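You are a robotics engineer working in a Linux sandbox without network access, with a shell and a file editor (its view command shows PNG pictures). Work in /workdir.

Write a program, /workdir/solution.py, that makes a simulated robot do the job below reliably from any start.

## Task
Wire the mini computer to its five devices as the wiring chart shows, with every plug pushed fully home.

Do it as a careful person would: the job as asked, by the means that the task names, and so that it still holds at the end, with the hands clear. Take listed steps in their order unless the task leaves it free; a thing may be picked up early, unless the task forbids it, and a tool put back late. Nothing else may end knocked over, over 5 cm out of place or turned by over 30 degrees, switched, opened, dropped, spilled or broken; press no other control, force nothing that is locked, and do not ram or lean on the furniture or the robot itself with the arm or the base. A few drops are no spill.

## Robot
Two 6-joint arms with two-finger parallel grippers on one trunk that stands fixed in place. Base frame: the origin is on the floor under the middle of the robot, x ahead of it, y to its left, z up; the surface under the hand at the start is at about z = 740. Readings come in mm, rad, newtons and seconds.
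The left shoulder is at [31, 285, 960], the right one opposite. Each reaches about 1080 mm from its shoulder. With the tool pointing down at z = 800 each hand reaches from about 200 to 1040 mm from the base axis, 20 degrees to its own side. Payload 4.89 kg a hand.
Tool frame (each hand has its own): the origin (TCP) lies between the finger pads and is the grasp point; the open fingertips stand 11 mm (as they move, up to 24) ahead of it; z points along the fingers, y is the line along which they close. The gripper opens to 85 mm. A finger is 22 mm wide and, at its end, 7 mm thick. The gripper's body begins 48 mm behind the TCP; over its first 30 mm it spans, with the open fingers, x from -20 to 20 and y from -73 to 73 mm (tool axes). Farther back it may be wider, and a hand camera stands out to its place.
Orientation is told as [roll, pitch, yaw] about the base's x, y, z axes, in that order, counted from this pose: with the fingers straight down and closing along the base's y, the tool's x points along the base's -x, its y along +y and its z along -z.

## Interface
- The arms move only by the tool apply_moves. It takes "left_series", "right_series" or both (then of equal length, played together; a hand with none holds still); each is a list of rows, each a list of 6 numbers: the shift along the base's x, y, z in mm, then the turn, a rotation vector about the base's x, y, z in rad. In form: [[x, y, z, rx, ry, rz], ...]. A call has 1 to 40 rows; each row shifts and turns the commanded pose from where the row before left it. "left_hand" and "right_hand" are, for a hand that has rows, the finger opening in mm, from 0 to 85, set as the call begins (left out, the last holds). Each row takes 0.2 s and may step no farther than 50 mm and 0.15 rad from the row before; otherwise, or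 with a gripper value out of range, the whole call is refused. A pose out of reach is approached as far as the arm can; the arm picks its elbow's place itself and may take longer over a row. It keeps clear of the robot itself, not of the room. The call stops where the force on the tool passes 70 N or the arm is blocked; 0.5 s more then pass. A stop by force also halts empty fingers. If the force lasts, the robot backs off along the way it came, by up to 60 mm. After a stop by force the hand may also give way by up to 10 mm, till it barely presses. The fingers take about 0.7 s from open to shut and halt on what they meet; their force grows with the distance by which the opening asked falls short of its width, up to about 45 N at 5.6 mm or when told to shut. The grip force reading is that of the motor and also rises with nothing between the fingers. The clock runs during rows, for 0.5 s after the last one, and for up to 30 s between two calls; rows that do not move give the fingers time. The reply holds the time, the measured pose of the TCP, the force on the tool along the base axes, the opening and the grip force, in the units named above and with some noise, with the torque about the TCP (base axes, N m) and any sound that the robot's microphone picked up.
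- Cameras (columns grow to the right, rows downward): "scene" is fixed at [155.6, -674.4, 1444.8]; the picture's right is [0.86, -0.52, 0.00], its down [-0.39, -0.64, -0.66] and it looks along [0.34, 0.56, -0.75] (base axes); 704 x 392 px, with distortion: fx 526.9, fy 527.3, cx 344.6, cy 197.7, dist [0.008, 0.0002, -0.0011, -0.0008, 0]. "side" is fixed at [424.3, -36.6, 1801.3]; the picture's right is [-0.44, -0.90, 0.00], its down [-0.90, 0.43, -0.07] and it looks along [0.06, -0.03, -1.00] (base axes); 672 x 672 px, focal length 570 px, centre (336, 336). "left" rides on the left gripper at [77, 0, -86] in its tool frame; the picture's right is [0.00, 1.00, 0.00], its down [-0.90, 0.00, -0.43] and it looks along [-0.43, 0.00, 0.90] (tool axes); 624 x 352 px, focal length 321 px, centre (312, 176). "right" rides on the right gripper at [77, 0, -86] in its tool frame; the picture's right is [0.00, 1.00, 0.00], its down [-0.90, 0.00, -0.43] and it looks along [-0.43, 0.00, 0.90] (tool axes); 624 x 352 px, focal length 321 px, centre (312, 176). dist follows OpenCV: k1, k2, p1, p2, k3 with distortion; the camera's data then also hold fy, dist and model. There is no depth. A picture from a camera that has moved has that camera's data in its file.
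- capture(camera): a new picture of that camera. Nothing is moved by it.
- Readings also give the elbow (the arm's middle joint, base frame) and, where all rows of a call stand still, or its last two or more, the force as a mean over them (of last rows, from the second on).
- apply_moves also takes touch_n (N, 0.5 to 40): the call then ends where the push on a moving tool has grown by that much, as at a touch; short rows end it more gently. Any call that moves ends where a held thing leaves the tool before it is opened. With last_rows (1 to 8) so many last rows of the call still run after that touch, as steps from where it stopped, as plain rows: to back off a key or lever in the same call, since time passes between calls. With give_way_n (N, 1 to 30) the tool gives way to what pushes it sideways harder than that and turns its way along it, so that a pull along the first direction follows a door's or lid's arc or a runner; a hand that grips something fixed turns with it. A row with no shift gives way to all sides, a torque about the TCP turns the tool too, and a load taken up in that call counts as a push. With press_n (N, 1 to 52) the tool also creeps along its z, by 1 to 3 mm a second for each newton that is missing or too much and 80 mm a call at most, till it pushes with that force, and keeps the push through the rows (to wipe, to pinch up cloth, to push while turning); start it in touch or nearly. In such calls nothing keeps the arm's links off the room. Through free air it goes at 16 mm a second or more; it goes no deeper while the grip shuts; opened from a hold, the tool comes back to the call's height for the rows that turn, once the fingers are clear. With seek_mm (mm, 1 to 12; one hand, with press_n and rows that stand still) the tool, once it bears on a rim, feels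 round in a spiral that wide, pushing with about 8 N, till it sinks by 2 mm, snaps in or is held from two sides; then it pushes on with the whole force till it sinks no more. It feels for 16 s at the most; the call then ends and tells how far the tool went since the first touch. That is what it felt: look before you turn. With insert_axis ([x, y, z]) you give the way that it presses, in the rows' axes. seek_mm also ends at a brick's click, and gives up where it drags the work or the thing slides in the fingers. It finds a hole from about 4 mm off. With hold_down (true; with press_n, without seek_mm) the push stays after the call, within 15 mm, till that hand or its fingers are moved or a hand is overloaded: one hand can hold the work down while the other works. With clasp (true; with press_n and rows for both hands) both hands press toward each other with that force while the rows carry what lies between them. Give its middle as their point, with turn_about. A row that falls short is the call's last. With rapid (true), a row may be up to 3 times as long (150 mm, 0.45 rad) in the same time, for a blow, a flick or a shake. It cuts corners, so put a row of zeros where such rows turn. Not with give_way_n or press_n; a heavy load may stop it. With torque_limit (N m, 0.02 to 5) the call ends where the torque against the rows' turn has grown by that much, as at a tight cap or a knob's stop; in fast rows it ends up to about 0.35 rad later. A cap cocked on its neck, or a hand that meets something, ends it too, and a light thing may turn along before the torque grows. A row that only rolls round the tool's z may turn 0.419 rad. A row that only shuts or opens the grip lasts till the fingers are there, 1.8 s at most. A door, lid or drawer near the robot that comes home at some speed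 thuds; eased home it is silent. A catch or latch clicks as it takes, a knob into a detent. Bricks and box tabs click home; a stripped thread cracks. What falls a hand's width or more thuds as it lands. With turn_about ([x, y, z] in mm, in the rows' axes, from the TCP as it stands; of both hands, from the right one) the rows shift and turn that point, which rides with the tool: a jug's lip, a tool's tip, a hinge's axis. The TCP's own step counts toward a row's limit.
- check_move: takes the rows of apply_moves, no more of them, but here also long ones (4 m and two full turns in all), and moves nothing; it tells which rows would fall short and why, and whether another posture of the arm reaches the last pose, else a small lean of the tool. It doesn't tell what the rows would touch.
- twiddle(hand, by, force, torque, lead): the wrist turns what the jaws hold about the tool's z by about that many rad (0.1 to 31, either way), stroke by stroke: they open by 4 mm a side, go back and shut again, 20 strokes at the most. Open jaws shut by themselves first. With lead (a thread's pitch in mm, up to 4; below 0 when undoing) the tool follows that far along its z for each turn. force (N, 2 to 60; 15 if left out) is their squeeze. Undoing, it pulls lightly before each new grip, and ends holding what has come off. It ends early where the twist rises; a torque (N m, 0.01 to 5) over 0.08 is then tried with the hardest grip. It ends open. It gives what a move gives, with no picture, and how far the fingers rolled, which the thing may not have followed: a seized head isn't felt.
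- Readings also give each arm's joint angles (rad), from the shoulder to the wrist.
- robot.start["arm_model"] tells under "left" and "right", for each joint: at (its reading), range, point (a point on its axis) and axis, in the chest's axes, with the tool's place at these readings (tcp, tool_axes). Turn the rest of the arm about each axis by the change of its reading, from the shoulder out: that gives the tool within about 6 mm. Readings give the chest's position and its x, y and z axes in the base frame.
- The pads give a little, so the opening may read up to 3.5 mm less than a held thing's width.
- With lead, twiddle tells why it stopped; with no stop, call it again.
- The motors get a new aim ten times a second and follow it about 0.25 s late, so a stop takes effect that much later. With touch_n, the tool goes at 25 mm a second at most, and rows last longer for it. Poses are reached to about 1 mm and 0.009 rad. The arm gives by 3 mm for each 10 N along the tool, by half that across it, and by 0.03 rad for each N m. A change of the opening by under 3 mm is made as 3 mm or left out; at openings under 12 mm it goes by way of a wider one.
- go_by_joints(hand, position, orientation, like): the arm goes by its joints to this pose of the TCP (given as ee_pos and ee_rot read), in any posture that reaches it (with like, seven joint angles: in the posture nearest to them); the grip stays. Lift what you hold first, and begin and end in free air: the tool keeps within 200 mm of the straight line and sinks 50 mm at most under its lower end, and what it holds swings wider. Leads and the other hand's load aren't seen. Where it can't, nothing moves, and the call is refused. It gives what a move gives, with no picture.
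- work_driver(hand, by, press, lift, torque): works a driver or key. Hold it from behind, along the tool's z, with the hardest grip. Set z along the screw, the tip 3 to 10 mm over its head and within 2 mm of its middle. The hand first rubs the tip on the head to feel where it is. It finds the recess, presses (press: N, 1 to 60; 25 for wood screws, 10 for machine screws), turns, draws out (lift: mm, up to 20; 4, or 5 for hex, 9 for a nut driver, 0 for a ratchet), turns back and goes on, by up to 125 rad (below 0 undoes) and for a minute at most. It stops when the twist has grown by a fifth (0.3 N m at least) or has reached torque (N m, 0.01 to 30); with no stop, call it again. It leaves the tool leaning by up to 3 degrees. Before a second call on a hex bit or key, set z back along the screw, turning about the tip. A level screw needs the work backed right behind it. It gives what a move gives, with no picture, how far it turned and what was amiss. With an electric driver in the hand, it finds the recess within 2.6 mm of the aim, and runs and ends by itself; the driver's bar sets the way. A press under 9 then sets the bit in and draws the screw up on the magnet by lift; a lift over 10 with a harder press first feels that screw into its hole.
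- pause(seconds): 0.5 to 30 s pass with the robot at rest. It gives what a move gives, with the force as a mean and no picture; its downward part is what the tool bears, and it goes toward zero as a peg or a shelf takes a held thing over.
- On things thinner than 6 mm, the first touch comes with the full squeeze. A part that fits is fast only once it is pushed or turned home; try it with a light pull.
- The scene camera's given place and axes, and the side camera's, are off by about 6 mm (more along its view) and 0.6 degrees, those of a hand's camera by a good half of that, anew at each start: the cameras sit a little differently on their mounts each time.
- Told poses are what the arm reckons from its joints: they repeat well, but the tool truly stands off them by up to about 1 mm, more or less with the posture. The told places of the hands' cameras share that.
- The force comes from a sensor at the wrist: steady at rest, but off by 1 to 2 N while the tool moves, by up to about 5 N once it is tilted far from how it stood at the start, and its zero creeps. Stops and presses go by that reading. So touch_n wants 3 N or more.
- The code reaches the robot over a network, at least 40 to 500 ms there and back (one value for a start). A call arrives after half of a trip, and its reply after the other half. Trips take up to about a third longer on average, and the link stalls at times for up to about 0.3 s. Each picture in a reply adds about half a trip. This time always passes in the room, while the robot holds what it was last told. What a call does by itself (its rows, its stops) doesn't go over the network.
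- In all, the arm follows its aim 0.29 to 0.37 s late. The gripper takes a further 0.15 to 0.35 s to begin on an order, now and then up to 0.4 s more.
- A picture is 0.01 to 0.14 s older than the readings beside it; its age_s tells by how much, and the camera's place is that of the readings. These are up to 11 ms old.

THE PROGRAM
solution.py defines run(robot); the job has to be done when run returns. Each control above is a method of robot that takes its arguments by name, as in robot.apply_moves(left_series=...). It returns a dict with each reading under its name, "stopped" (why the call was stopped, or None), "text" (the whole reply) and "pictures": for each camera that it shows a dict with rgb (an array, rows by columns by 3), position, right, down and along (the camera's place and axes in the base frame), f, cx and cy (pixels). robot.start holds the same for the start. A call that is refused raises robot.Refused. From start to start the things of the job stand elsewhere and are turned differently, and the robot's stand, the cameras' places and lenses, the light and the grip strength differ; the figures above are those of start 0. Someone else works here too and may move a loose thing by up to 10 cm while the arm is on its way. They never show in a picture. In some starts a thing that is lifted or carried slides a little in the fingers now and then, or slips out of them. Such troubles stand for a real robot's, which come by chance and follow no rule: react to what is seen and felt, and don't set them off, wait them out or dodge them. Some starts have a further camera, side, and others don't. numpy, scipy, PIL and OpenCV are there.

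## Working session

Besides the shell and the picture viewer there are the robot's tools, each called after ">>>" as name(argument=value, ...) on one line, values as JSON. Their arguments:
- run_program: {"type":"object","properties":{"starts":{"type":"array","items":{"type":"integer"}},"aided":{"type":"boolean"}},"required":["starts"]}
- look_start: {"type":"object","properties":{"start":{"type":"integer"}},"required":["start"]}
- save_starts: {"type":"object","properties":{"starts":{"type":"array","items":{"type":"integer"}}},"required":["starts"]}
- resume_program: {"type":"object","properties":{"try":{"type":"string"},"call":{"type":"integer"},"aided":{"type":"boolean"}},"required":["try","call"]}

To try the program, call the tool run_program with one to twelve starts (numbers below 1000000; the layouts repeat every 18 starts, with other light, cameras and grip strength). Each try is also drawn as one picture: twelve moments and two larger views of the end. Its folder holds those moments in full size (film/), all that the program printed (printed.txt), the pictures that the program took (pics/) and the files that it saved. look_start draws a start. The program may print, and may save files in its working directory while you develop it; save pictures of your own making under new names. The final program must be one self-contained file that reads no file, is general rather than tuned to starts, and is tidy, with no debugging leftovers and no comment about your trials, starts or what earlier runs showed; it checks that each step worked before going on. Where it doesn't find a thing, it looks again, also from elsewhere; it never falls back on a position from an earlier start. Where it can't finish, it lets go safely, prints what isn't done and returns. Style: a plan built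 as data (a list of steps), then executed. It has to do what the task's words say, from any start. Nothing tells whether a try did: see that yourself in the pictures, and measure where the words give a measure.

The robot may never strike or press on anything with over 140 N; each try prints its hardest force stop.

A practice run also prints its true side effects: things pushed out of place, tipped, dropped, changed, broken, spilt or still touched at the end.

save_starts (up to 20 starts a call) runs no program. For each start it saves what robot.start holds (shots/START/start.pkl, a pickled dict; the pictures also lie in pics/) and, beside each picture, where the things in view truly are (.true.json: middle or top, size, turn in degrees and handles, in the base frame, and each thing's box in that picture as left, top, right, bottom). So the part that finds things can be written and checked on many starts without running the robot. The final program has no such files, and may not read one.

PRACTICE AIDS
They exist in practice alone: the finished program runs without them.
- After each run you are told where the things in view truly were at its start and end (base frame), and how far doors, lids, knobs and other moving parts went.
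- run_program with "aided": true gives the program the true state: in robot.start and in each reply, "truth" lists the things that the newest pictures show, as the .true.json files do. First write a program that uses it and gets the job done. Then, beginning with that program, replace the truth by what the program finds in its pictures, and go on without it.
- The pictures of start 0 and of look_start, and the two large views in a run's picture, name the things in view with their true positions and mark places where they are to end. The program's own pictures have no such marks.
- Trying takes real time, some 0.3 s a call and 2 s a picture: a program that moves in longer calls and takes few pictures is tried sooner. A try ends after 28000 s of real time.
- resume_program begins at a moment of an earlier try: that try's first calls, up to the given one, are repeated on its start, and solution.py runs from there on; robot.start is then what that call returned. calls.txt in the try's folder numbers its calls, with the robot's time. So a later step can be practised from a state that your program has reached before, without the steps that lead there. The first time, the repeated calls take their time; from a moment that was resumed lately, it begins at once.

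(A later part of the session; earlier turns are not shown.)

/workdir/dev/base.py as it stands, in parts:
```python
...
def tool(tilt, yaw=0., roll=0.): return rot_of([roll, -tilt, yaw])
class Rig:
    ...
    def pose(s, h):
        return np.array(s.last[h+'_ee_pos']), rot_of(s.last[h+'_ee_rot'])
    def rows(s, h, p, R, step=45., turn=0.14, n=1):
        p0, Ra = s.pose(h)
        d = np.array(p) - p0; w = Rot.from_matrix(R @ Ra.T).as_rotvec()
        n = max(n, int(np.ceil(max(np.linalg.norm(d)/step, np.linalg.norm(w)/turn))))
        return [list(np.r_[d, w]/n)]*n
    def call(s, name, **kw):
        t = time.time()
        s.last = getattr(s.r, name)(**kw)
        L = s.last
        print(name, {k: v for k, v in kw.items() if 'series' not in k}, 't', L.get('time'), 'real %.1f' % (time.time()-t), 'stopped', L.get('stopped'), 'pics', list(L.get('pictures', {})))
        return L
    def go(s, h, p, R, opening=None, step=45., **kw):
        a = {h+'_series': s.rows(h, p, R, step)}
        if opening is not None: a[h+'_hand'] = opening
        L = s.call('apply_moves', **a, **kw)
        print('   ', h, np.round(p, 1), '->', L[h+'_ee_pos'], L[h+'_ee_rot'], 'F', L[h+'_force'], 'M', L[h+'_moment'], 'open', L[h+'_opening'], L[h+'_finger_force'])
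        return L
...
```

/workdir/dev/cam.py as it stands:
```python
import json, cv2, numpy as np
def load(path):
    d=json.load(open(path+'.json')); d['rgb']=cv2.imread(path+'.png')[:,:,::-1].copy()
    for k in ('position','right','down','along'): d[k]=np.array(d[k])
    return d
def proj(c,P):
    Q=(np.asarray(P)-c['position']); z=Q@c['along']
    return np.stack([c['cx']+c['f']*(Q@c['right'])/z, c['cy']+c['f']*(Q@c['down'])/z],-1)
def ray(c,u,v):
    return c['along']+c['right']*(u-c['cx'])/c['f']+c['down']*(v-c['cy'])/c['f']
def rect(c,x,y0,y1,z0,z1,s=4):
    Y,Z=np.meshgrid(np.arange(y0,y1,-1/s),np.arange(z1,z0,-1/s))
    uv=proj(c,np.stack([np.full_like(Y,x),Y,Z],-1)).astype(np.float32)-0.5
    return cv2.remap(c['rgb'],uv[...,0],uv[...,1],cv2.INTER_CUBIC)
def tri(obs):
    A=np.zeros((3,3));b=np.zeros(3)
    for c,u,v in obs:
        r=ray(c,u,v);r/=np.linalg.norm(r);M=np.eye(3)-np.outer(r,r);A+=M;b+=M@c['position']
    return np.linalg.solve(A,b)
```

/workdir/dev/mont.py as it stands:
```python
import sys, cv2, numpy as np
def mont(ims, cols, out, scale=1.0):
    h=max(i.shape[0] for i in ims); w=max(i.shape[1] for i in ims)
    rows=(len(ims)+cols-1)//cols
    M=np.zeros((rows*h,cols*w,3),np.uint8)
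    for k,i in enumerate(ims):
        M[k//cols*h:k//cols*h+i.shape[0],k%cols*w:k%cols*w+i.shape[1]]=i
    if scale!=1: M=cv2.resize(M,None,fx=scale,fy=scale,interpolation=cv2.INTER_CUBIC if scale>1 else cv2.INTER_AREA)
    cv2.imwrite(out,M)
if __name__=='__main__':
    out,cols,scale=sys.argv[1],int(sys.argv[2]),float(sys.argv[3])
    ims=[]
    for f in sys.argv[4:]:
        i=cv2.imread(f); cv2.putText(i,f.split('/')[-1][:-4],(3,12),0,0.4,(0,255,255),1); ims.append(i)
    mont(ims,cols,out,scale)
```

View /workdir/tmp/m.png

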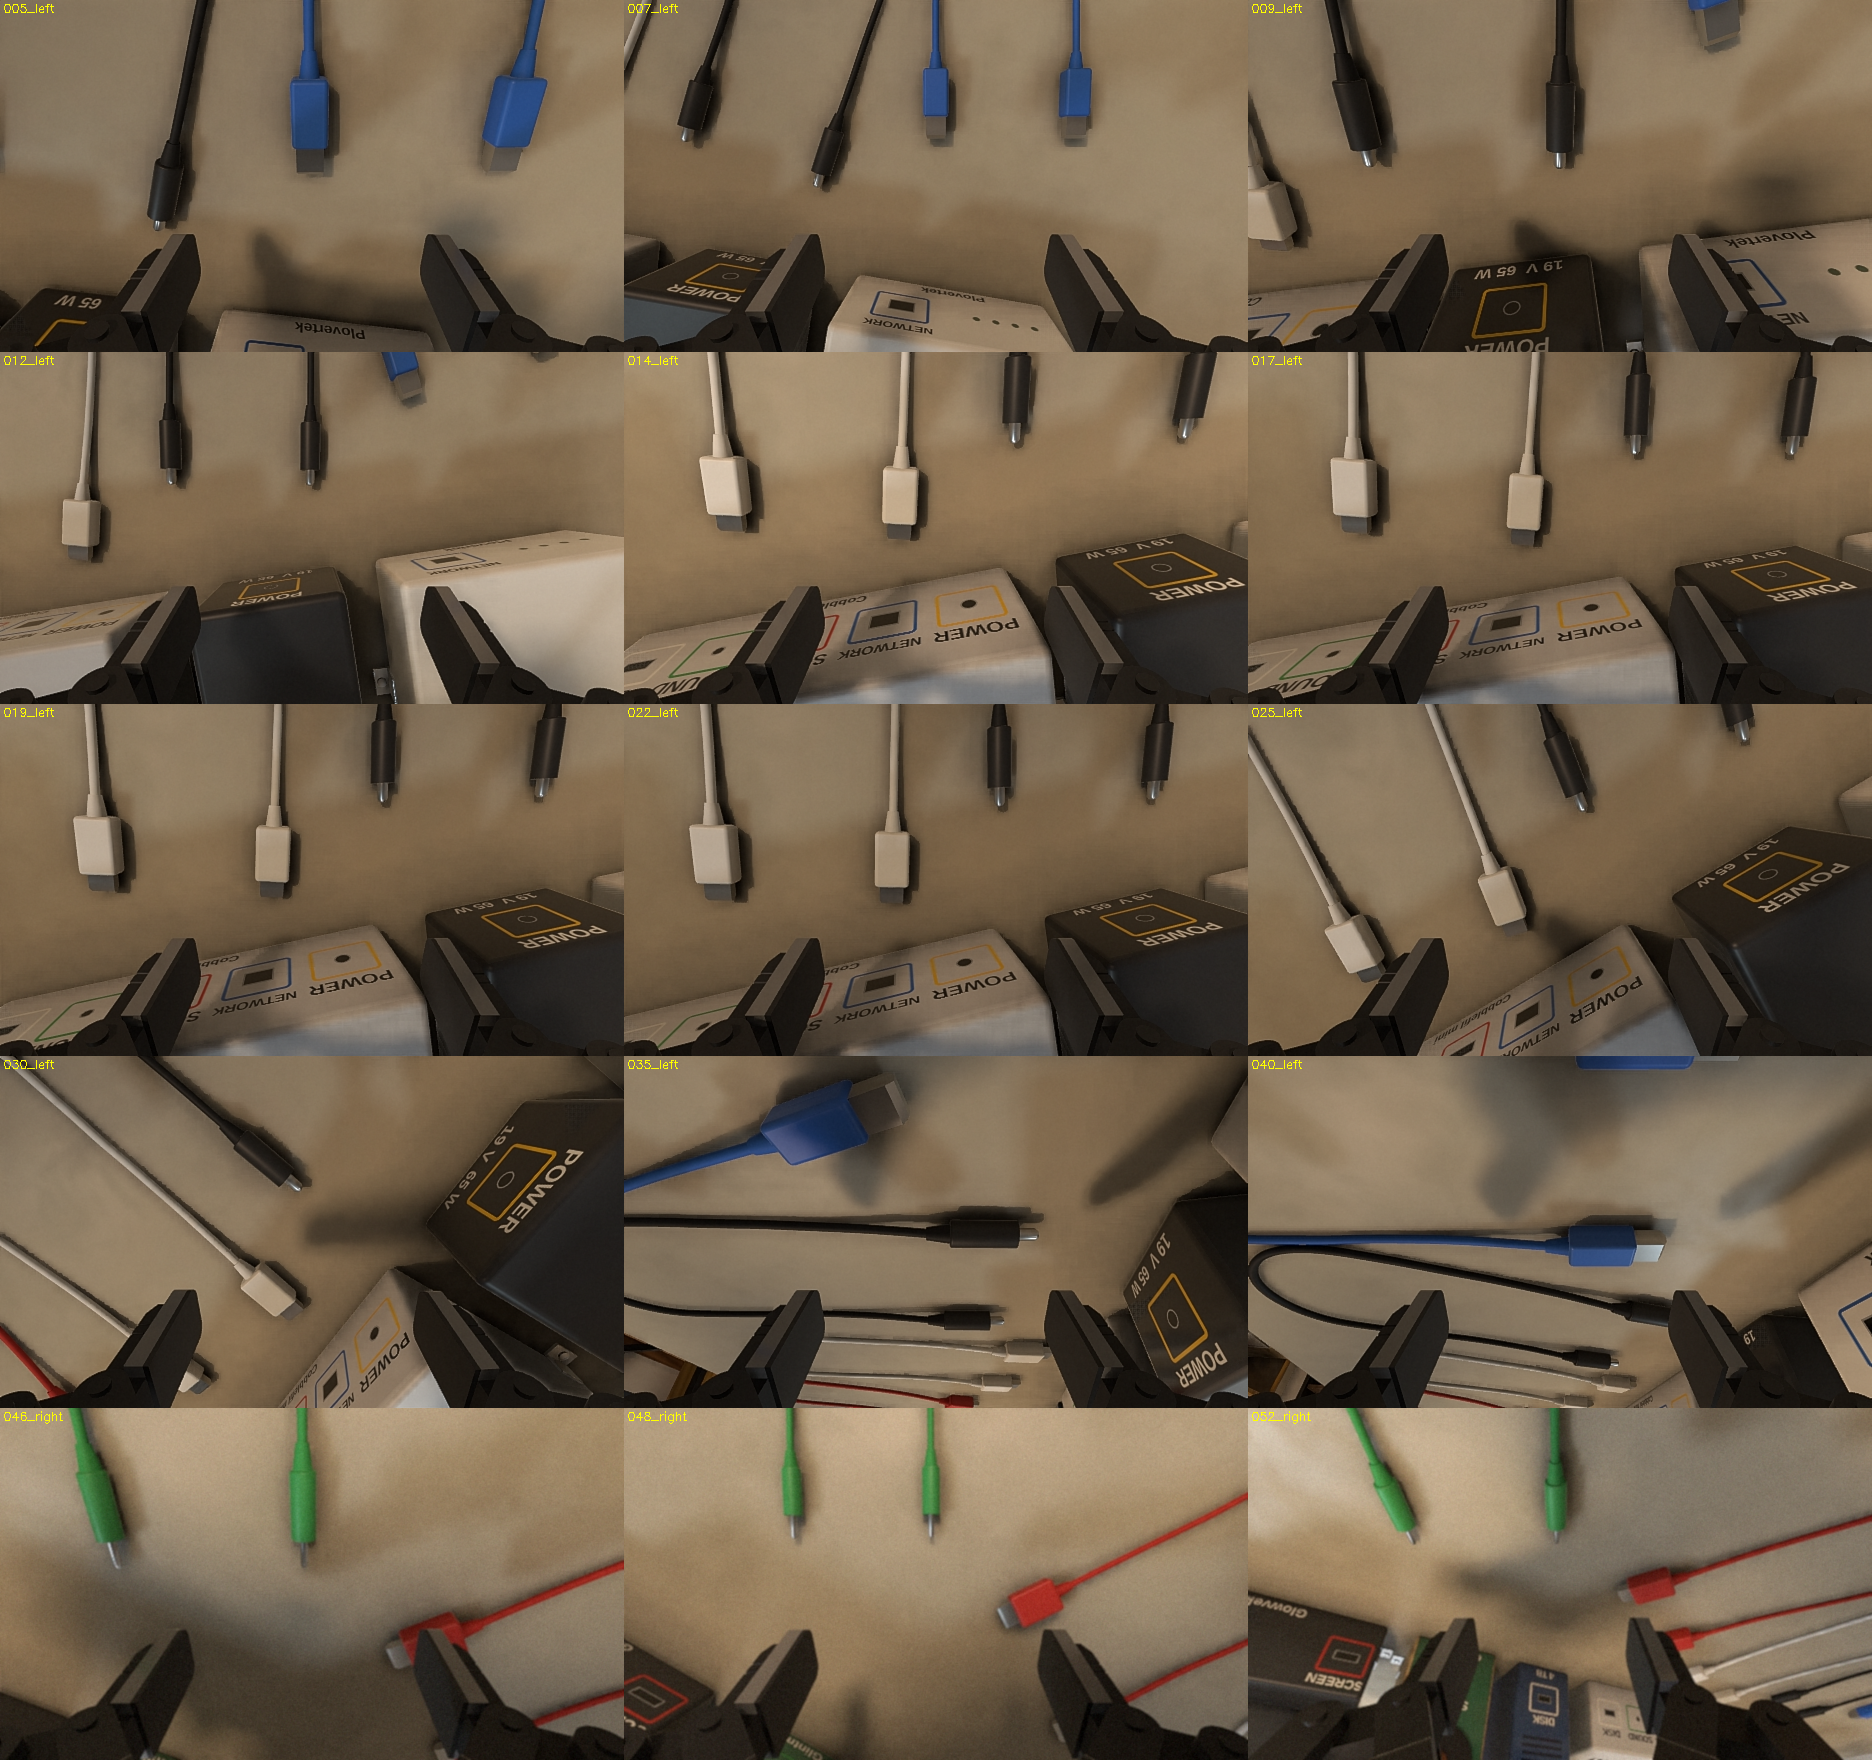

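```bash
cd /workdir; cat >> dev/cam.py <<'EOF'
def top(c,p,yaw,z,hw=35,hh=18,s=10):
    a=np.radians(yaw); d=np.array([np.cos(a),np.sin(a),0]); n=np.array([-np.sin(a),np.cos(a),0])
    U,V=np.meshgrid(np.arange(-hw,hw,1/s),np.arange(hh,-hh,-1/s))
    P=np.array([p[0],p[1],z])+U[...,None]*d+V[...,None]*n
    uv=proj(c,P).astype(np.float32)-0.5
    return cv2.remap(c['rgb'],uv[...,0],uv[...,1],cv2.INTER_CUBIC)
EOF
cat > tmp/a.py <<'EOF'
import sys; sys.path.insert(0,'dev')
from cam import *; from mont import mont
P='runs/003_start0/pics/'
ims=[]
for n,p,yaw,z in [('007_left',(535,202),10,753),('007_left',(535,202),10,748),('012_left',(580,143),-9,748),('019_left',(566,60),-9,748),('022_left',(604,-3),-14,753),('022_left',(604,-3),-14,748),('048_right',(474,-317),32,742),('048_right',(496,-227),-32,748)]:
    r=top(load(P+n),p,yaw,z)[:,:,::-1].copy()
    for u in range(-30,35,5):
        cv2.line(r,((u+35)*10,0),((u+35)*10,360),(0,255,255),1); cv2.putText(r,str(u),((u+35)*10,12),0,0.4,(0,255,255),1)
    for v in range(-15,18,5): cv2.line(r,(0,(18-v)*10),(20,(18-v)*10),(0,255,255),1)
    ims.append(r)
mont(ims,2,'tmp/m.png')
EOF
python3 tmp/a.py
```

```text
(no output)
```

View /workdir/tmp/m.png

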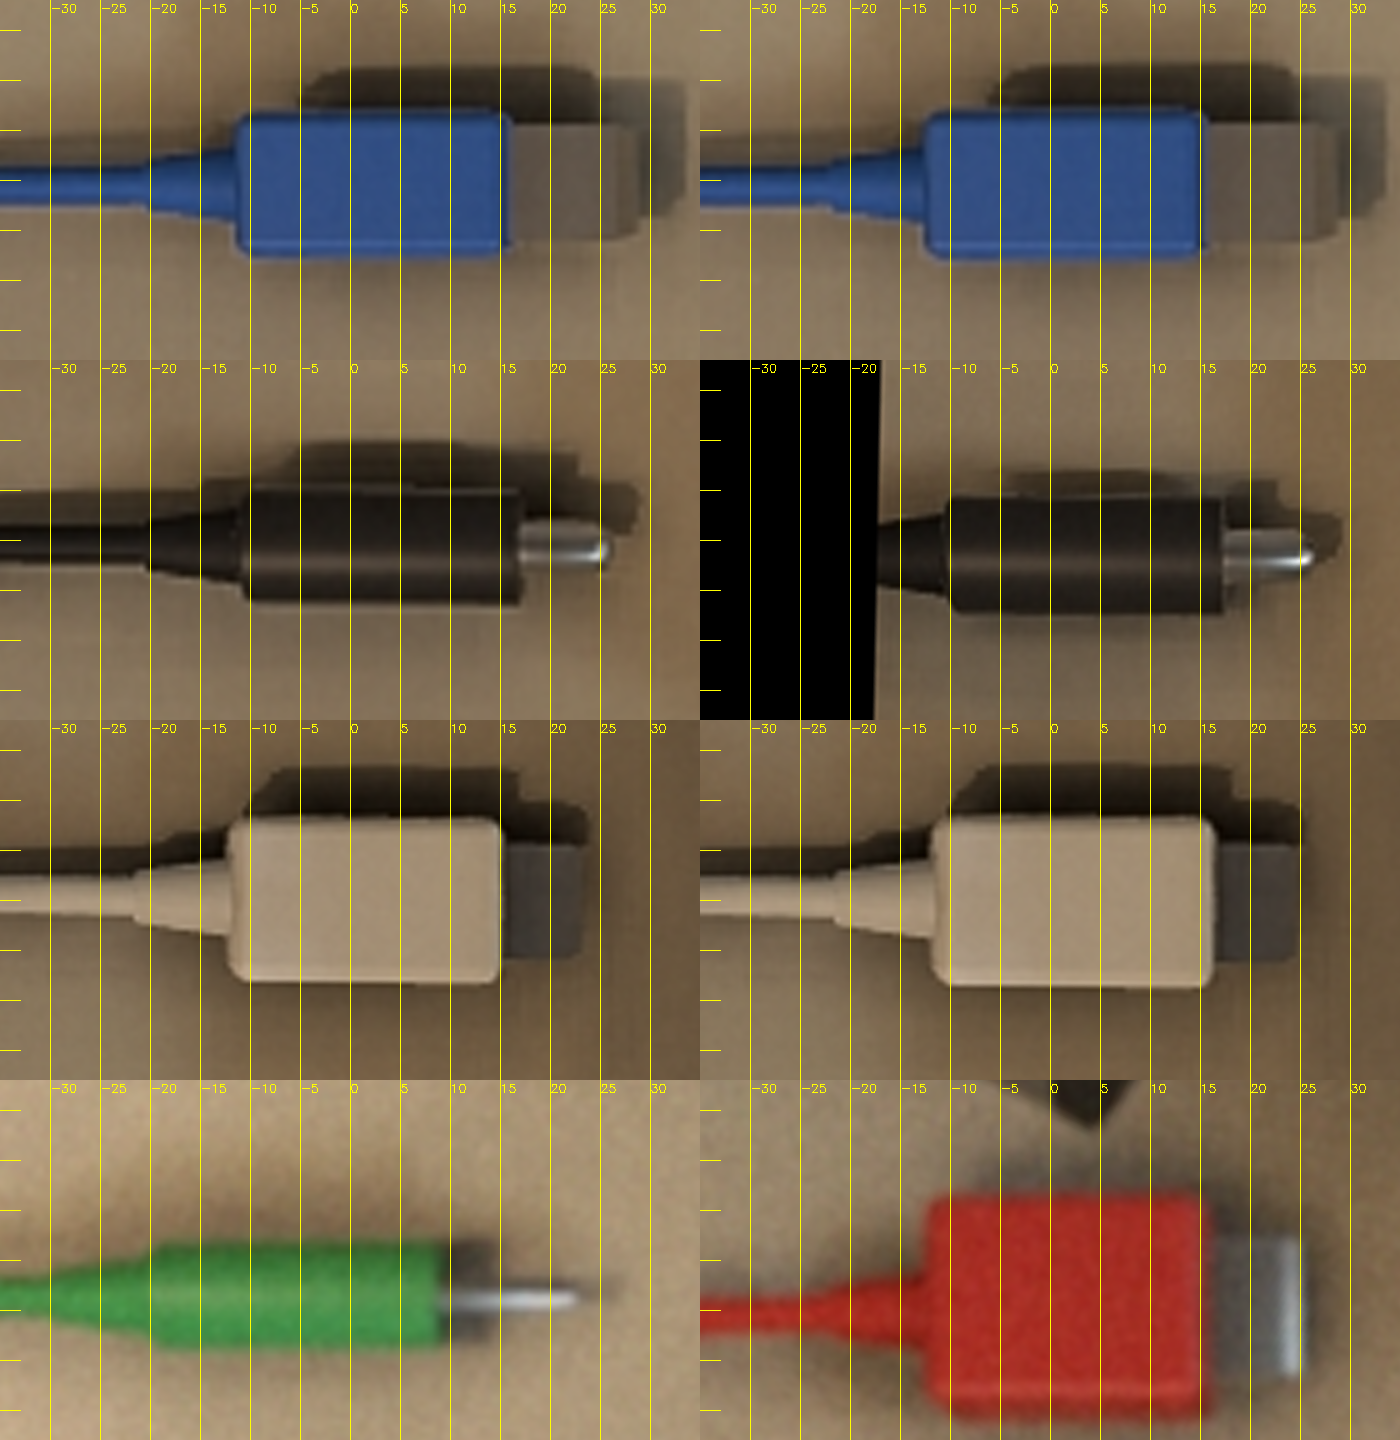

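```bash
cd /workdir; cat dev/base.py > solution.py; cat >> solution.py <<'EOF'
D = np.radians
def truth(g, cam, name):
    L = g.r.capture(camera=cam)
    T = [t for t in L['truth'] if name in t['name'] and 'plug' in t['name']] if isinstance(L['truth'], list) else L['truth']
    print('   truth', T)
    return T
def run(robot):
    g = Rig(robot)
    h='left'
    g.go('right', [500, -550, 1000], tool(D(0)))
    for tilt,op in [(0,15),(0,30),(20,15),(20,30)]:
        g.go(h, [560, 380, 790], tool(D(tilt)), op)
        L=g.go(h, [560, 380, 750], tool(D(tilt)), step=10, touch_n=4)
        print(L['stopped'])
        L=g.call('pause', seconds=0.5); print(L[h+'_ee_pos'], L[h+'_force'])
    g.go(h, [560, 380, 820], tool(D(20)), 30)
    th=D(20)
    a=D(10); d=np.array([np.cos(a),np.sin(a),0])
    body=np.array([535,202,746.5])-1.5*d
    # rear lower corner of the pad 1 mm over the table, front corner 6 mm behind the body's front
    fwd=24*np.sin(th)+11*np.cos(th); down=24*np.cos(th)+11*np.sin(th)
    tcp=body+d*(14-5-fwd); tcp[2]=741+down
    g.go(h, tcp+[0,0,40], tool(th,a), 30); truth(g,h,'blue')
    g.go(h, tcp, tool(th,a), step=10, touch_n=4); truth(g,h,'blue')
    L=g.call('apply_moves', left_series=[[0]*6]*3, left_hand=0); print(L['text'])
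    truth(g,h,'blue')
    g.go(h, tcp+[0,0,26], tool(th,a), step=10); truth(g,h,'blue')
    off=tcp-body; off_l=np.array([off@d,0,off[2]])
    sock=np.array([655,204,772.])
    p=sock+off_l-[14+13+15,0,0]
    g.go(h, p, tool(th,0), step=10); truth(g,h,'blue'); truth(g,'side','blue')
    L=g.go(h, p+[25,0,0], tool(th,0), step=5, touch_n=4); print(L['text']); truth(g,h,'blue')
    L=g.call('apply_moves', left_series=[[0]*6]*2, press_n=30, seek_mm=6, insert_axis=[1,0,0]); print(L['text']); truth(g,h,'blue')
    L=g.call('apply_moves', left_series=[[0]*6]*3, left_hand=25); print(L['text']); truth(g,h,'blue')
    p,R=g.pose(h)
    g.go(h, p+[-10,0,50], R, step=10); truth(g,h,'blue'); truth(g,'side','blue')
EOF
```

```text
(no output)
```

>>> run_program(starts=[0], aided=true)

```text
start 0: the program ran to its end; ended at 55 s after 34 calls; force stops 0; side effects: none; picture: runs/004_start0/film.png
truly, at the start (base frame, mm): blue network lead middle [402.0, 221.0, 743.0]; blue network plug middle [520.0, 285.0, 746.0], turned -80.0 degrees; blue network plug middle [535.0, 202.0, 746.0], turned -80.0 degrees; black power lead middle [449.0, 122.0, 743.0]; black power plug middle [580.0, 143.0, 746.0], turned -99.0 degrees; black power plug middle [566.0, 60.0, 746.0], turned -99.0 degrees; white disk lead middle [472.0, -12.0, 742.0]; white disk plug middle [604.0, -3.0, 745.0], turned -104.0 degrees; white disk plug middle [583.0, -84.0, 745.0], turned -104.0 degrees; red screen lead middle [412.0, -125.0, 743.0]; red screen plug middle [540.0, -155.0, 746.0], turned -122.0 degrees; red screen plug middle [496.0, -227.0, 746.0], turned -122.0 degrees; green sound lead middle [388.0, -420.0, 742.0]; green sound plug middle [474.0, -317.0, 745.0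], turned -58.0 degrees; green sound plug middle [519.0, -388.0, 745.0], turned -58.0 degrees; wiring chart middle [914.0, -60.0, 943.0], turned -90.0 degrees
truly, at the end (base frame, mm): blue network lead middle [473.0, 199.0, 751.0]; blue network plug middle [642.0, 205.0, 774.0], turned -90.0 degrees; black power lead middle [449.0, 122.0, 743.0]; black power plug middle [580.0, 143.0, 746.0], turned -99.0 degrees; black power plug middle [566.0, 60.0, 746.0], turned -99.0 degrees; white disk lead middle [472.0, -12.0, 742.0]; white disk plug middle [604.0, -3.0, 745.0], turned -104.0 degrees; white disk plug middle [583.0, -84.0, 745.0], turned -104.0 degrees; red screen lead middle [412.0, -125.0, 743.0]; red screen plug middle [540.0, -155.0, 746.0], turned -122.0 degrees; red screen plug middle [496.0, -227.0, 746.0], turned -122.0 degrees; green sound lead middle [388.0, -420.0, 742.0]; green sound plug middle [474.0, -317.0, 745.0], turned -58.0 degrees; green sound plug middle [519.0, -388.0, 745.0], turned -58.0 degrees; wiring chart middle [914.0, -60.0, 943.0], turned -90.0 degrees
0, 0.1, 960.1]
chest axes: [[1.0, -0.0001, 0.0], [0.0001, 1.0, 0.0], [0.0, 0.0, 1.0]]
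heard: snap
stopped in row 2 (left hand): it sank and bears again, or is held from two sides; the commanded pose is now the measured one
   truth [{'name': 'blue network plug', 'centre': [520.0, 285.0, 746.0], 'size': [15.0, 13.0, 51.0], 'yaw': -81.0, 'tilt': 90, 'foot_top_z': [740.0, 753.0]}, {'name': 'blue network plug', 'centre': [642.0, 205.0, 774.0], 'size': [15.0, 13.0, 51.0], 'yaw': -90.0, 'tilt': 89, 'foot_top_z': [767.0, 782.0]}]
apply_moves {'left_hand': 25} t 50.7 real 1.8 stopped None pics []
time: 50.7
left_ee_pos: [632.5, 204.5, 796.2]
left_ee_rot: [0.01, -0.268, -0.003]
left_force: [0.3, 0.0, 0.1]
left_mean force: [0.42, -0.19, 0.18]
left_moment: [-0.02, 0.03, 0.01]
left_opening: 24.7
left_finger_force: 0.0
left_joint angles: [0.161, 0.534, 0.0, 2.0, 2.8, 1.623, 0.152]
left_elbow: [273.1, 378.9, 1326.0]
right_ee_pos: [499.5, -549.8, 1000.0]
right_ee_rot: [0.0, 0.0, 0.0]
right_force: [0.1, 0.1, -0.4]
right_mean force: [0.01, -0.08, -0.27]
right_moment: [-0.02, 0.01, -0.01]
right_opening: 85.2
right_finger_force: 0.0
right_joint angles: [-0.585, -0.065, 0.0, 2.005, 1.941, 1.571, -0.585]
right_elbow: [41.0, -399.2, 1384.1]
left joints allow a turn about the tool's z of: [3.142, -2.793]
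chest position: [0.0, 0.1, 960.1]
chest axes: [[1.0, 0.0, 0.0], [0.0, 1.0, 0.0], [0.0, 0.0, 1.0]]
   truth [{'name': 'blue network plug', 'centre': [520.0, 285.0, 746.0], 'size': [15.0, 13.0, 51.0], 'yaw': -81.0, 'tilt': 90, 'foot_top_z': [740.0, 753.0]}, {'name': 'blue network plug', 'centre': [642.0, 205.0, 774.0], 'size': [15.0, 13.0, 51.0], 'yaw': -90.0, 'tilt': 89, 'foot_top_z': [767.0, 782.0]}]
apply_moves {} t 53.5 real 1.3 stopped None pics []
    left [622.5 204.5 846.2] -> [622.5, 204.7, 845.6] [0.01, -0.268, -0.003] F [0.9, -0.1, 0.5] M [0.0, 0.15, 0.0] open 24.7 0.1
   truth [{'name': 'blue network plug', 'centre': [520.0, 285.0, 746.0], 'size': [15.0, 13.0, 51.0], 'yaw': -81.0, 'tilt': 90, 'foot_top_z': [740.0, 753.0]}, {'name': 'blue network plug', 'centre': [642.0, 205.0, 774.0], 'size': [15.0, 13.0, 51.0], 'yaw': -90.0, 'tilt': 89, 'foot_top_z': [767.0, 782.0]}]
   truth [{'name': 'blue network plug', 'centre': [520.0, 285.0, 746.0], 'size': [15.0, 13.0, 51.0], 'yaw': -81.0, 'tilt': 90, 'foot_top_z': [740.0, 753.0]}, {'name': 'blue network plug', 'centre': [642.0, 205.0, 774.0], 'size': [15.0, 13.0, 51.0], 'yaw': -90.0, 'tilt': 89, 'foot_top_z': [767.0, 782.0]}]
```

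```bash
cd /workdir; grep -v -E "^(right_|chest|left_elbow|left_joint|left joints)" runs/004_start0/printed.txt | sed "s/'name': 'blue network plug', //g; s/'size': .15.0, 13.0, 51.0., //g" | cut -c1-260; P=runs/004_start0/pics; python3 dev/mont.py tmp/m.png 3 1 $(ls $P/*left.png | tail -n +2)
```

```text
apply_moves {} t 1.7 real 1.1 stopped None pics []
    right [ 500 -550 1000] -> [499.5, -549.7, 1000.0] [0.003, -0.002, 0.0] F [0.3, 0.1, 0.0] M [-0.01, 0.07, -0.01] open 85.2 0.1
apply_moves {'left_hand': 15} t 4.5 real 1.9 stopped None pics []
    left [560 380 790] -> [560.0, 380.6, 790.5] [0.0, 0.002, 0.0] F [0.2, 0.1, 0.4] M [-0.04, 0.02, 0.01] open 14.9 0.0
apply_moves {'touch_n': 4} t 6.8 real 1.6 stopped stopped in row 5 (left hand): the force on the tool changed by as much as was asked; the commanded pose now lies on the row's line, as far along as the tool got pics []
    left [560 380 750] -> [559.6, 380.5, 764.4] [0.002, 0.002, 0.0] F [-0.5, 0.0, 2.0] M [-0.03, -0.02, 0.0] open 14.9 0.1
stopped in row 5 (left hand): the force on the tool changed by as much as was asked; the commanded pose now lies on the row's line, as far along as the tool got
pause {'seconds': 0.5} t 8.2 real 1.1 stopped None pics []
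[559.6, 380.5, 764.4] [0.1, 0.4, 0.3]
apply_moves {'left_hand': 30} t 10.2 real 1.2 stopped None pics []
    left [560 380 790] -> [560.3, 379.1, 790.0] [0.002, 0.002, 0.0] F [-0.4, 0.1, -0.3] M [-0.04, -0.04, 0.0] open 30.0 0.1
apply_moves {'touch_n': 4} t 12.6 real 1.5 stopped stopped in row 5 (left hand): the force on the tool changed by as much as was asked; the commanded pose now lies on the row's line, as far along as the tool got pics []
    left [560 380 750] -> [559.9, 380.5, 763.8] [-0.004, -0.003, 0.0] F [0.2, 0.2, 1.1] M [-0.08, -0.02, 0.01] open 30.0 0.1
stopped in row 5 (left hand): the force on the tool changed by as much as was asked; the commanded pose now lies on the row's line, as far along as the tool got
pause {'seconds': 0.5} t 14.0 real 1.1 stopped None pics []
[559.9, 380.5, 763.8] [-0.3, 0.3, 0.9]
apply_moves {'left_hand': 15} t 15.8 real 1.1 stopped None pics []
    left [560 380 790] -> [559.7, 379.4, 790.0] [0.004, -0.346, -0.002] F [0.8, -0.1, 0.8] M [0.01, 0.13, 0.01] open 14.9 0.1
apply_moves {'touch_n': 4} t 18.1 real 1.4 stopped stopped in row 4 (left hand): the force on the tool changed by as much as was asked; the commanded pose now lies on the row's line, as far along as the tool got pics []
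    left [560 380 750] -> [559.4, 379.8, 766.9] [-0.002, -0.351, 0.0] F [1.2, -0.4, 2.0] M [0.03, 0.14, 0.02] open 14.9 0.0
stopped in row 4 (left hand): the force on the tool changed by as much as was asked; the commanded pose now lies on the row's line, as far along as the tool got
pause {'seconds': 0.5} t 19.4 real 1.1 stopped None pics []
[559.4, 379.8, 766.9] [0.3, 0.1, 1.0]
apply_moves {'left_hand': 30} t 21.3 real 1.2 stopped None pics []
    left [560 380 790] -> [560.4, 380.2, 789.9] [-0.002, -0.351, 0.0] F [0.6, 0.0, 0.4] M [0.0, 0.08, 0.0] open 30.0 0.0
apply_moves {'touch_n': 4} t 23.6 real 1.4 stopped stopped in row 4 (left hand): the force on the tool changed by as much as was asked; the commanded pose now lies on the row's line, as far along as the tool got pics []
    left [560 380 750] -> [559.8, 380.2, 766.3] [0.0, -0.349, 0.0] F [0.5, 0.5, 2.0] M [-0.07, 0.08, -0.01] open 30.0 0.4
stopped in row 4 (left hand): the force on the tool changed by as much as was asked; the commanded pose now lies on the row's line, as far along as the tool got
pause {'seconds': 0.5} t 25.0 real 1.2 stopped None pics []
[559.9, 380.2, 766.3] [0.2, 0.5, 1.8]
apply_moves {'left_hand': 30} t 26.6 real 1.0 stopped None pics []
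    left [560 380 820] -> [560.9, 379.7, 819.9] [0.0, -0.349, 0.0] F [0.7, 0.4, 1.2] M [-0.07, 0.15, -0.02] open 30.0 0.2
apply_moves {'left_hand': 30} t 28.8 real 1.3 stopped None pics []
    left [524.1 200.1 807.3] -> [523.6, 199.8, 807.1] [0.009, -0.346, 0.171] F [0.4, 0.5, 1.0] M [-0.08, 0.09, -0.01] open 30.0 0.1
   truth [{'centre': [520.0, 285.0, 746.0], 'yaw': -80.0, 'tilt': 90, 'foot_top_z': [740.0, 753.0]}, {'centre': [535.0, 202.0, 746.0], 'yaw': -80.0, 'tilt': 90, 'foot_top_z': [740.0, 753.0]}]
apply_moves {'touch_n': 4} t 32.1 real 1.8 stopped None pics []
    left [524.1 200.1 767.3] -> [524.0, 200.7, 767.6] [-0.005, -0.346, 0.176] F [0.6, 0.0, 1.8] M [-0.04, 0.15, 0.01] open 30.0 0.1
   truth [{'centre': [520.0, 285.0, 746.0], 'yaw': -80.0, 'tilt': 90, 'foot_top_z': [740.0, 753.0]}, {'centre': [535.0, 202.0, 746.0], 'yaw': -80.0, 'tilt': 90, 'foot_top_z': [740.0, 753.0]}]
apply_moves {'left_hand': 0} t 34.8 real 2.1 stopped None pics []
time: 34.8
left_ee_pos: [524.0, 200.7, 767.7]
left_ee_rot: [-0.005, -0.346, 0.176]
left_force: [0.6, -0.2, 1.5]
left_mean force: [0.44, -0.16, 1.66]
left_moment: [-0.01, 0.13, 0.03]
left_opening: 14.9
left_finger_force: 44.5
   truth [{'centre': [520.0, 285.0, 746.0], 'yaw': -80.0, 'tilt': 90, 'foot_top_z': [740.0, 753.0]}, {'centre': [535.0, 203.0, 747.0], 'yaw': -80.0, 'tilt': 90, 'foot_top_z': [740.0, 753.0]}]
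apply_moves {} t 36.9 real 2.6 stopped None pics []
    left [524.1 200.1 793.3] -> [523.8, 200.8, 793.3] [0.002, -0.351, 0.173] F [0.8, -0.3, 0.3] M [0.03, 0.11, 0.01] open 14.9 44.9
   truth [{'centre': [520.0, 285.0, 746.0], 'yaw': -80.0, 'tilt': 90, 'foot_top_z': [740.0, 753.0]}, {'centre': [535.0, 203.0, 772.0], 'yaw': -80.0, 'tilt': 90, 'foot_top_z': [765.0, 779.0]}]
apply_moves {} t 40.2 real 5.6 stopped None pics []
    left [603.5 204.  792.8] -> [603.5, 203.6, 792.2] [0.0, -0.351, 0.005] F [0.4, -0.1, 0.9] M [-0.01, 0.11, 0.01] open 14.9 44.8
   truth [{'centre': [520.0, 285.0, 746.0], 'yaw': -81.0, 'tilt': 90, 'foot_top_z': [740.0, 753.0]}, {'centre': [615.0, 203.0, 771.0], 'yaw': -90.0, 'tilt': 90, 'foot_top_z': [765.0, 778.0]}]
   truth [{'centre': [520.0, 285.0, 746.0], 'yaw': -81.0, 'tilt': 90, 'foot_top_z': [740.0, 753.0]}, {'centre': [616.0, 203.0, 771.0], 'yaw': -90.0, 'tilt': 90, 'foot_top_z': [764.0, 778.0]}]
apply_moves {'touch_n': 4} t 43.3 real 4.1 stopped stopped in row 5 (left hand): the force on the tool changed by as much as was asked; the commanded pose now lies on the row's line, as far along as the tool got pics []
    left [628.5 204.  792.8] -> [618.4, 203.6, 792.1] [0.0, -0.351, 0.005] F [0.7, -0.1, 0.6] M [0.01, 0.12, 0.01] open 15.1 44.1
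time: 43.3
left_ee_pos: [618.4, 203.6, 792.1]
left_ee_rot: [0.0, -0.351, 0.005]
left_force: [0.7, -0.1, 0.6]
left_moment: [0.01, 0.12, 0.01]
left_opening: 15.1
left_finger_force: 44.1
stopped in row 5 (left hand): the force on the tool changed by as much as was asked; the commanded pose now lies on the row's line, as far along as the tool got
   truth [{'centre': [520.0, 285.0, 746.0], 'yaw': -81.0, 'tilt': 90, 'foot_top_z': [740.0, 753.0]}, {'centre': [630.0, 204.0, 771.0], 'yaw': -90.0, 'tilt': 92, 'foot_top_z': [764.0, 778.0]}]
apply_moves {'press_n': 30, 'seek_mm': 6, 'insert_axis': [1, 0, 0]} t 48.1 real 9.9 stopped stopped in row 2 (left hand): it sank and bears again, or is held from two sides; the commanded pose is now the measured one pics []
time: 48.1
left_ee_pos: [632.5, 204.5, 796.2]
left_ee_rot: [0.01, -0.267, -0.003]
left_force: [-0.1, -0.6, 0.0]
left_mean force: [-10.08, 1.32, 2.96]
left_moment: [-0.01, 0.07, 0.01]
left_opening: 15.1
left_finger_force: 45.2
the left tool went since the first touch: [13.7, 0.7, 3.9]
heard: snap
stopped in row 2 (left hand): it sank and bears again, or is held from two sides; the commanded pose is now the measured one
   truth [{'centre': [520.0, 285.0, 746.0], 'yaw': -81.0, 'tilt': 90, 'foot_top_z': [740.0, 753.0]}, {'centre': [642.0, 205.0, 774.0], 'yaw': -90.0, 'tilt': 89, 'foot_top_z': [767.0, 782.0]}]
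apply_moves {'left_hand': 25} t 50.7 real 1.8 stopped None pics []
time: 50.7
left_ee_pos: [632.5, 204.5, 796.2]
left_ee_rot: [0.01, -0.268, -0.003]
left_force: [0.3, 0.0, 0.1]
left_mean force: [0.42, -0.19, 0.18]
left_moment: [-0.02, 0.03, 0.01]
left_opening: 24.7
left_finger_force: 0.0
   truth [{'centre': [520.0, 285.0, 746.0], 'yaw': -81.0, 'tilt': 90, 'foot_top_z': [740.0, 753.0]}, {'centre': [642.0, 205.0, 774.0], 'yaw': -90.0, 'tilt': 89, 'foot_top_z': [767.0, 782.0]}]
apply_moves {} t 53.5 real 1.3 stopped None pics []
    left [622.5 204.5 846.2] -> [622.5, 204.7, 845.6] [0.01, -0.268, -0.003] F [0.9, -0.1, 0.5] M [0.0, 0.15, 0.0] open 24.7 0.1
   truth [{'centre': [520.0, 285.0, 746.0], 'yaw': -81.0, 'tilt': 90, 'foot_top_z': [740.0, 753.0]}, {'centre': [642.0, 205.0, 774.0], 'yaw': -90.0, 'tilt': 89, 'foot_top_z': [767.0, 782.0]}]
   truth [{'centre': [520.0, 285.0, 746.0], 'yaw': -81.0, 'tilt': 90, 'foot_top_z': [740.0, 753.0]}, {'centre': [642.0, 205.0, 774.0], 'yaw': -90.0, 'tilt': 89, 'foot_top_z': [767.0, 782.0]}]
```

View /workdir/tmp/m.png

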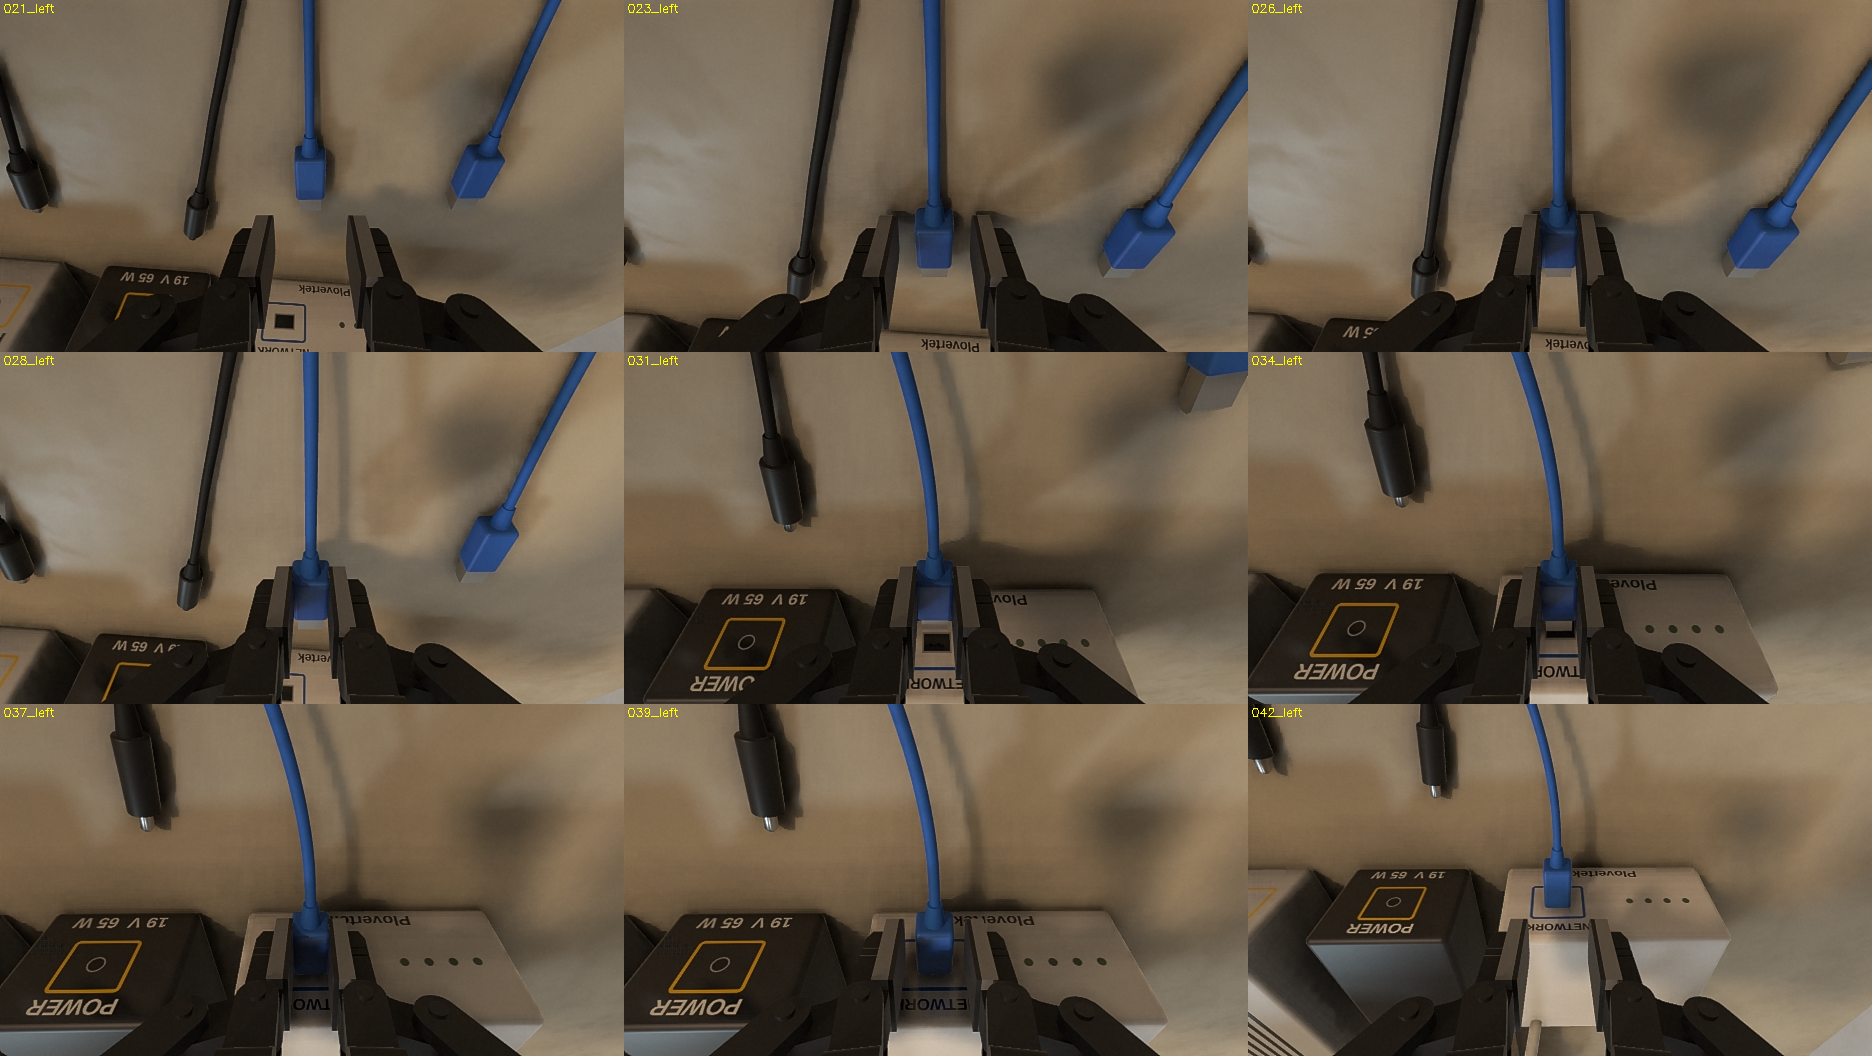

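```bash
cd /workdir; cat dev/base.py > solution.py; cat >> solution.py <<'EOF'
D = np.radians
def run(robot):
    g = Rig(robot)
    h='left'
    g.go('right', [450, -520, 1000], tool(D(0)))
    g.go(h, [450, 300, 950], tool(D(20)))
    def mv(rows, **k):
        L=robot.apply_moves(left_series=rows, **k); g.last=L
        print(rows[0], len(rows), k, L['left_ee_pos'], L['left_ee_rot'], L['time'])
    for i in range(2): mv([[0]*6])
    for i in range(5): mv([[0,0.3,0,0,0,0]])
    for i in range(4): mv([[0,0,-1,0,0,0]])
    for i in range(4): mv([[10*(-1)**i,0,0,0,0,0]]*3)
    for i in range(4): mv([[10*(-1)**i,0,0,0,0,0]]*3+[[0]*6]*3)
    def chk(p,R):
        p0,Ra=g.pose(h)
        w=Rot.from_matrix(R@Ra.T).as_rotvec()
        return robot.check_move(left_series=[list(np.r_[np.array(p)-p0,w])])
    L=chk([400,100,765],tool(D(25))); print(L)
    for tilt in (25,):
      for x in (300,350,400,560):
        for y in (450,300,100,-50,-200):
            out=[]
            for yaw in (-90,-60,-40,0,40,60,90):
                t=chk([x,y,765],tool(D(tilt),D(yaw)))['text']
                out.append('ok' if 'short' not in t or 'no row' in t else t[:0]+'XX')
            print(tilt,x,y,out)
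    for p,t in [([440,100,924],30),([440,-50,924],30),([400,300,924],30),([400,300,1000],-10),([400,100,1000],-10),([330,300,830],-10),([330,100,830],-10),([330,300,830],0),([650,-200,800],25)]:
        print(p,t,chk(p,tool(D(t)))['text'])
EOF
```

```text
(no output)
```

>>> run_program(starts=[0])

```text
start 0: the program ran to its end; ended at 93 s after 171 calls; force stops 0; side effects: none; picture: runs/005_start0/film.png
truly, at the start (base frame, mm): blue network lead middle [402.0, 221.0, 743.0]; blue network plug middle [520.0, 285.0, 746.0], turned -80.0 degrees; blue network plug middle [535.0, 202.0, 746.0], turned -80.0 degrees; black power lead middle [449.0, 122.0, 743.0]; black power plug middle [580.0, 143.0, 746.0], turned -99.0 degrees; black power plug middle [566.0, 60.0, 746.0], turned -99.0 degrees; white disk lead middle [472.0, -12.0, 742.0]; white disk plug middle [604.0, -3.0, 745.0], turned -104.0 degrees; white disk plug middle [583.0, -84.0, 745.0], turned -104.0 degrees; red screen lead middle [412.0, -125.0, 743.0]; red screen plug middle [540.0, -155.0, 746.0], turned -122.0 degrees; red screen plug middle [496.0, -227.0, 746.0], turned -122.0 degrees; green sound lead middle [388.0, -420.0, 742.0]; green sound plug middle [474.0, -317.0, 745.0], turned -58.0 degrees; green sound plug middle [519.0, -388.0, 745.0], turned -58.0 degrees; wiring chart middle [914.0, -60.0, 943.0], turned -90.0 degrees
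truly, at the end (base frame, mm): blue network lead middle [402.0, 221.0, 743.0]; blue network plug middle [520.0, 285.0, 746.0], turned -80.0 degrees; blue network plug middle [535.0, 202.0, 746.0], turned -80.0 degrees; black power lead middle [449.0, 122.0, 743.0]; black power plug middle [580.0, 143.0, 746.0], turned -99.0 degrees; black power plug middle [566.0, 60.0, 746.0], turned -99.0 degrees; white disk lead middle [472.0, -12.0, 742.0]; white disk plug middle [604.0, -3.0, 745.0], turned -104.0 degrees; white disk plug middle [583.0, -84.0, 745.0], turned -104.0 degrees; red screen lead middle [412.0, -125.0, 743.0]; red screen plug middle [540.0, -155.0, 746.0], turned -122.0 degrees; red screen plug middle [496.0, -227.0, 746.0], turned -122.0 degrees; green sound lead middle [388.0, -420.0, 742.0]; green sound plug middle [474.0, -317.0, 745.0], turned -58.0 degrees; green sound plug middle [519.0, -388.0, 745.0], turned -58.0 degrees
00.4, 950.1] [0.004, -0.351, 0.004] 12.9
[0, 0, -1, 0, 0, 0] 1 {} [449.5, 301.2, 949.1] [0.004, -0.351, 0.004] 14.1
[0, 0, -1, 0, 0, 0] 1 {} [449.5, 301.1, 948.0] [0.004, -0.351, 0.004] 15.4
[0, 0, -1, 0, 0, 0] 1 {} [449.4, 301.1, 947.1] [0.004, -0.351, 0.004] 16.6
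[0, 0, -1, 0, 0, 0] 1 {} [449.4, 300.9, 946.0] [0.004, -0.351, 0.004] 17.8
[10, 0, 0, 0, 0, 0] 3 {} [480.0, 301.2, 945.5] [0.004, -0.351, 0.004] 19.4
[-10, 0, 0, 0, 0, 0] 3 {} [449.7, 301.2, 946.1] [0.004, -0.352, 0.004] 21.1
[10, 0, 0, 0, 0, 0] 3 {} [479.9, 301.2, 945.7] [0.004, -0.351, 0.004] 22.7
[-10, 0, 0, 0, 0, 0] 3 {} [449.4, 300.8, 945.6] [0.004, -0.352, 0.004] 24.3
[10, 0, 0, 0, 0, 0] 6 {} [480.0, 301.1, 945.9] [0.004, -0.351, 0.004] 26.5
[-10, 0, 0, 0, 0, 0] 6 {} [450.1, 301.0, 945.9] [0.004, -0.351, 0.004] 28.8
[10, 0, 0, 0, 0, 0] 6 {} [479.9, 301.2, 945.8] [0.004, -0.351, 0.004] 31.0
[-10, 0, 0, 0, 0, 0] 6 {} [450.0, 300.9, 945.3] [0.004, -0.351, 0.004] 33.3
{'stopped': None, 'text': 'every row is in reach', 'every row is in reach': '', 'pictures': {}}
25 300 450 ['ok', 'XX', 'XX', 'XX', 'XX', 'XX', 'XX']
25 300 300 ['XX', 'XX', 'XX', 'XX', 'XX', 'XX', 'ok']
25 300 100 ['ok', 'ok', 'ok', 'ok', 'ok', 'ok', 'ok']
25 300 -50 ['ok', 'ok', 'ok', 'ok', 'ok', 'ok', 'ok']
25 300 -200 ['ok', 'ok', 'ok', 'XX', 'XX', 'XX', 'ok']
25 350 450 ['ok', 'XX', 'XX', 'XX', 'XX', 'XX', 'ok']
25 350 300 ['ok', 'XX', 'XX', 'XX', 'XX', 'ok', 'ok']
25 350 100 ['ok', 'ok', 'ok', 'ok', 'ok', 'ok', 'ok']
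25 350 -50 ['ok', 'ok', 'ok', 'ok', 'ok', 'ok', 'ok']
25 350 -200 ['ok', 'ok', 'ok', 'ok', 'ok', 'ok', 'ok']
25 400 450 ['ok', 'ok', 'XX', 'XX', 'XX', 'ok', 'ok']
25 400 300 ['ok', 'ok', 'XX', 'XX', 'ok', 'ok', 'ok']
25 400 100 ['ok', 'ok', 'ok', 'ok', 'ok', 'ok', 'ok']
25 400 -50 ['ok', 'ok', 'ok', 'ok', 'ok', 'ok', 'ok']
25 400 -200 ['ok', 'ok', 'ok', 'ok', 'ok', 'ok', 'ok']
25 560 450 ['ok', 'ok', 'ok', 'ok', 'ok', 'ok', 'ok']
25 560 300 ['ok', 'ok', 'ok', 'ok', 'ok', 'ok', 'ok']
25 560 100 ['ok', 'ok', 'ok', 'ok', 'ok', 'ok', 'ok']
25 560 -50 ['ok', 'ok', 'ok', 'ok', 'ok', 'ok', 'ok']
25 560 -200 ['ok', 'ok', 'ok', 'ok', 'ok', 'ok', 'ok']
[440, 100, 924] 30 every row is in reach
[440, -50, 924] 30 every row is in reach
[400, 300, 924] 30 every row is in reach
[400, 300, 1000] -10 every row is in reach
[400, 100, 1000] -10 every row is in reach
[330, 300, 830] -10 every row is in reach
[330, 100, 830] -10 every row is in reach
[330, 300, 830] 0 every row is in reach
[650, -200, 800] 25 every row is in reach
```

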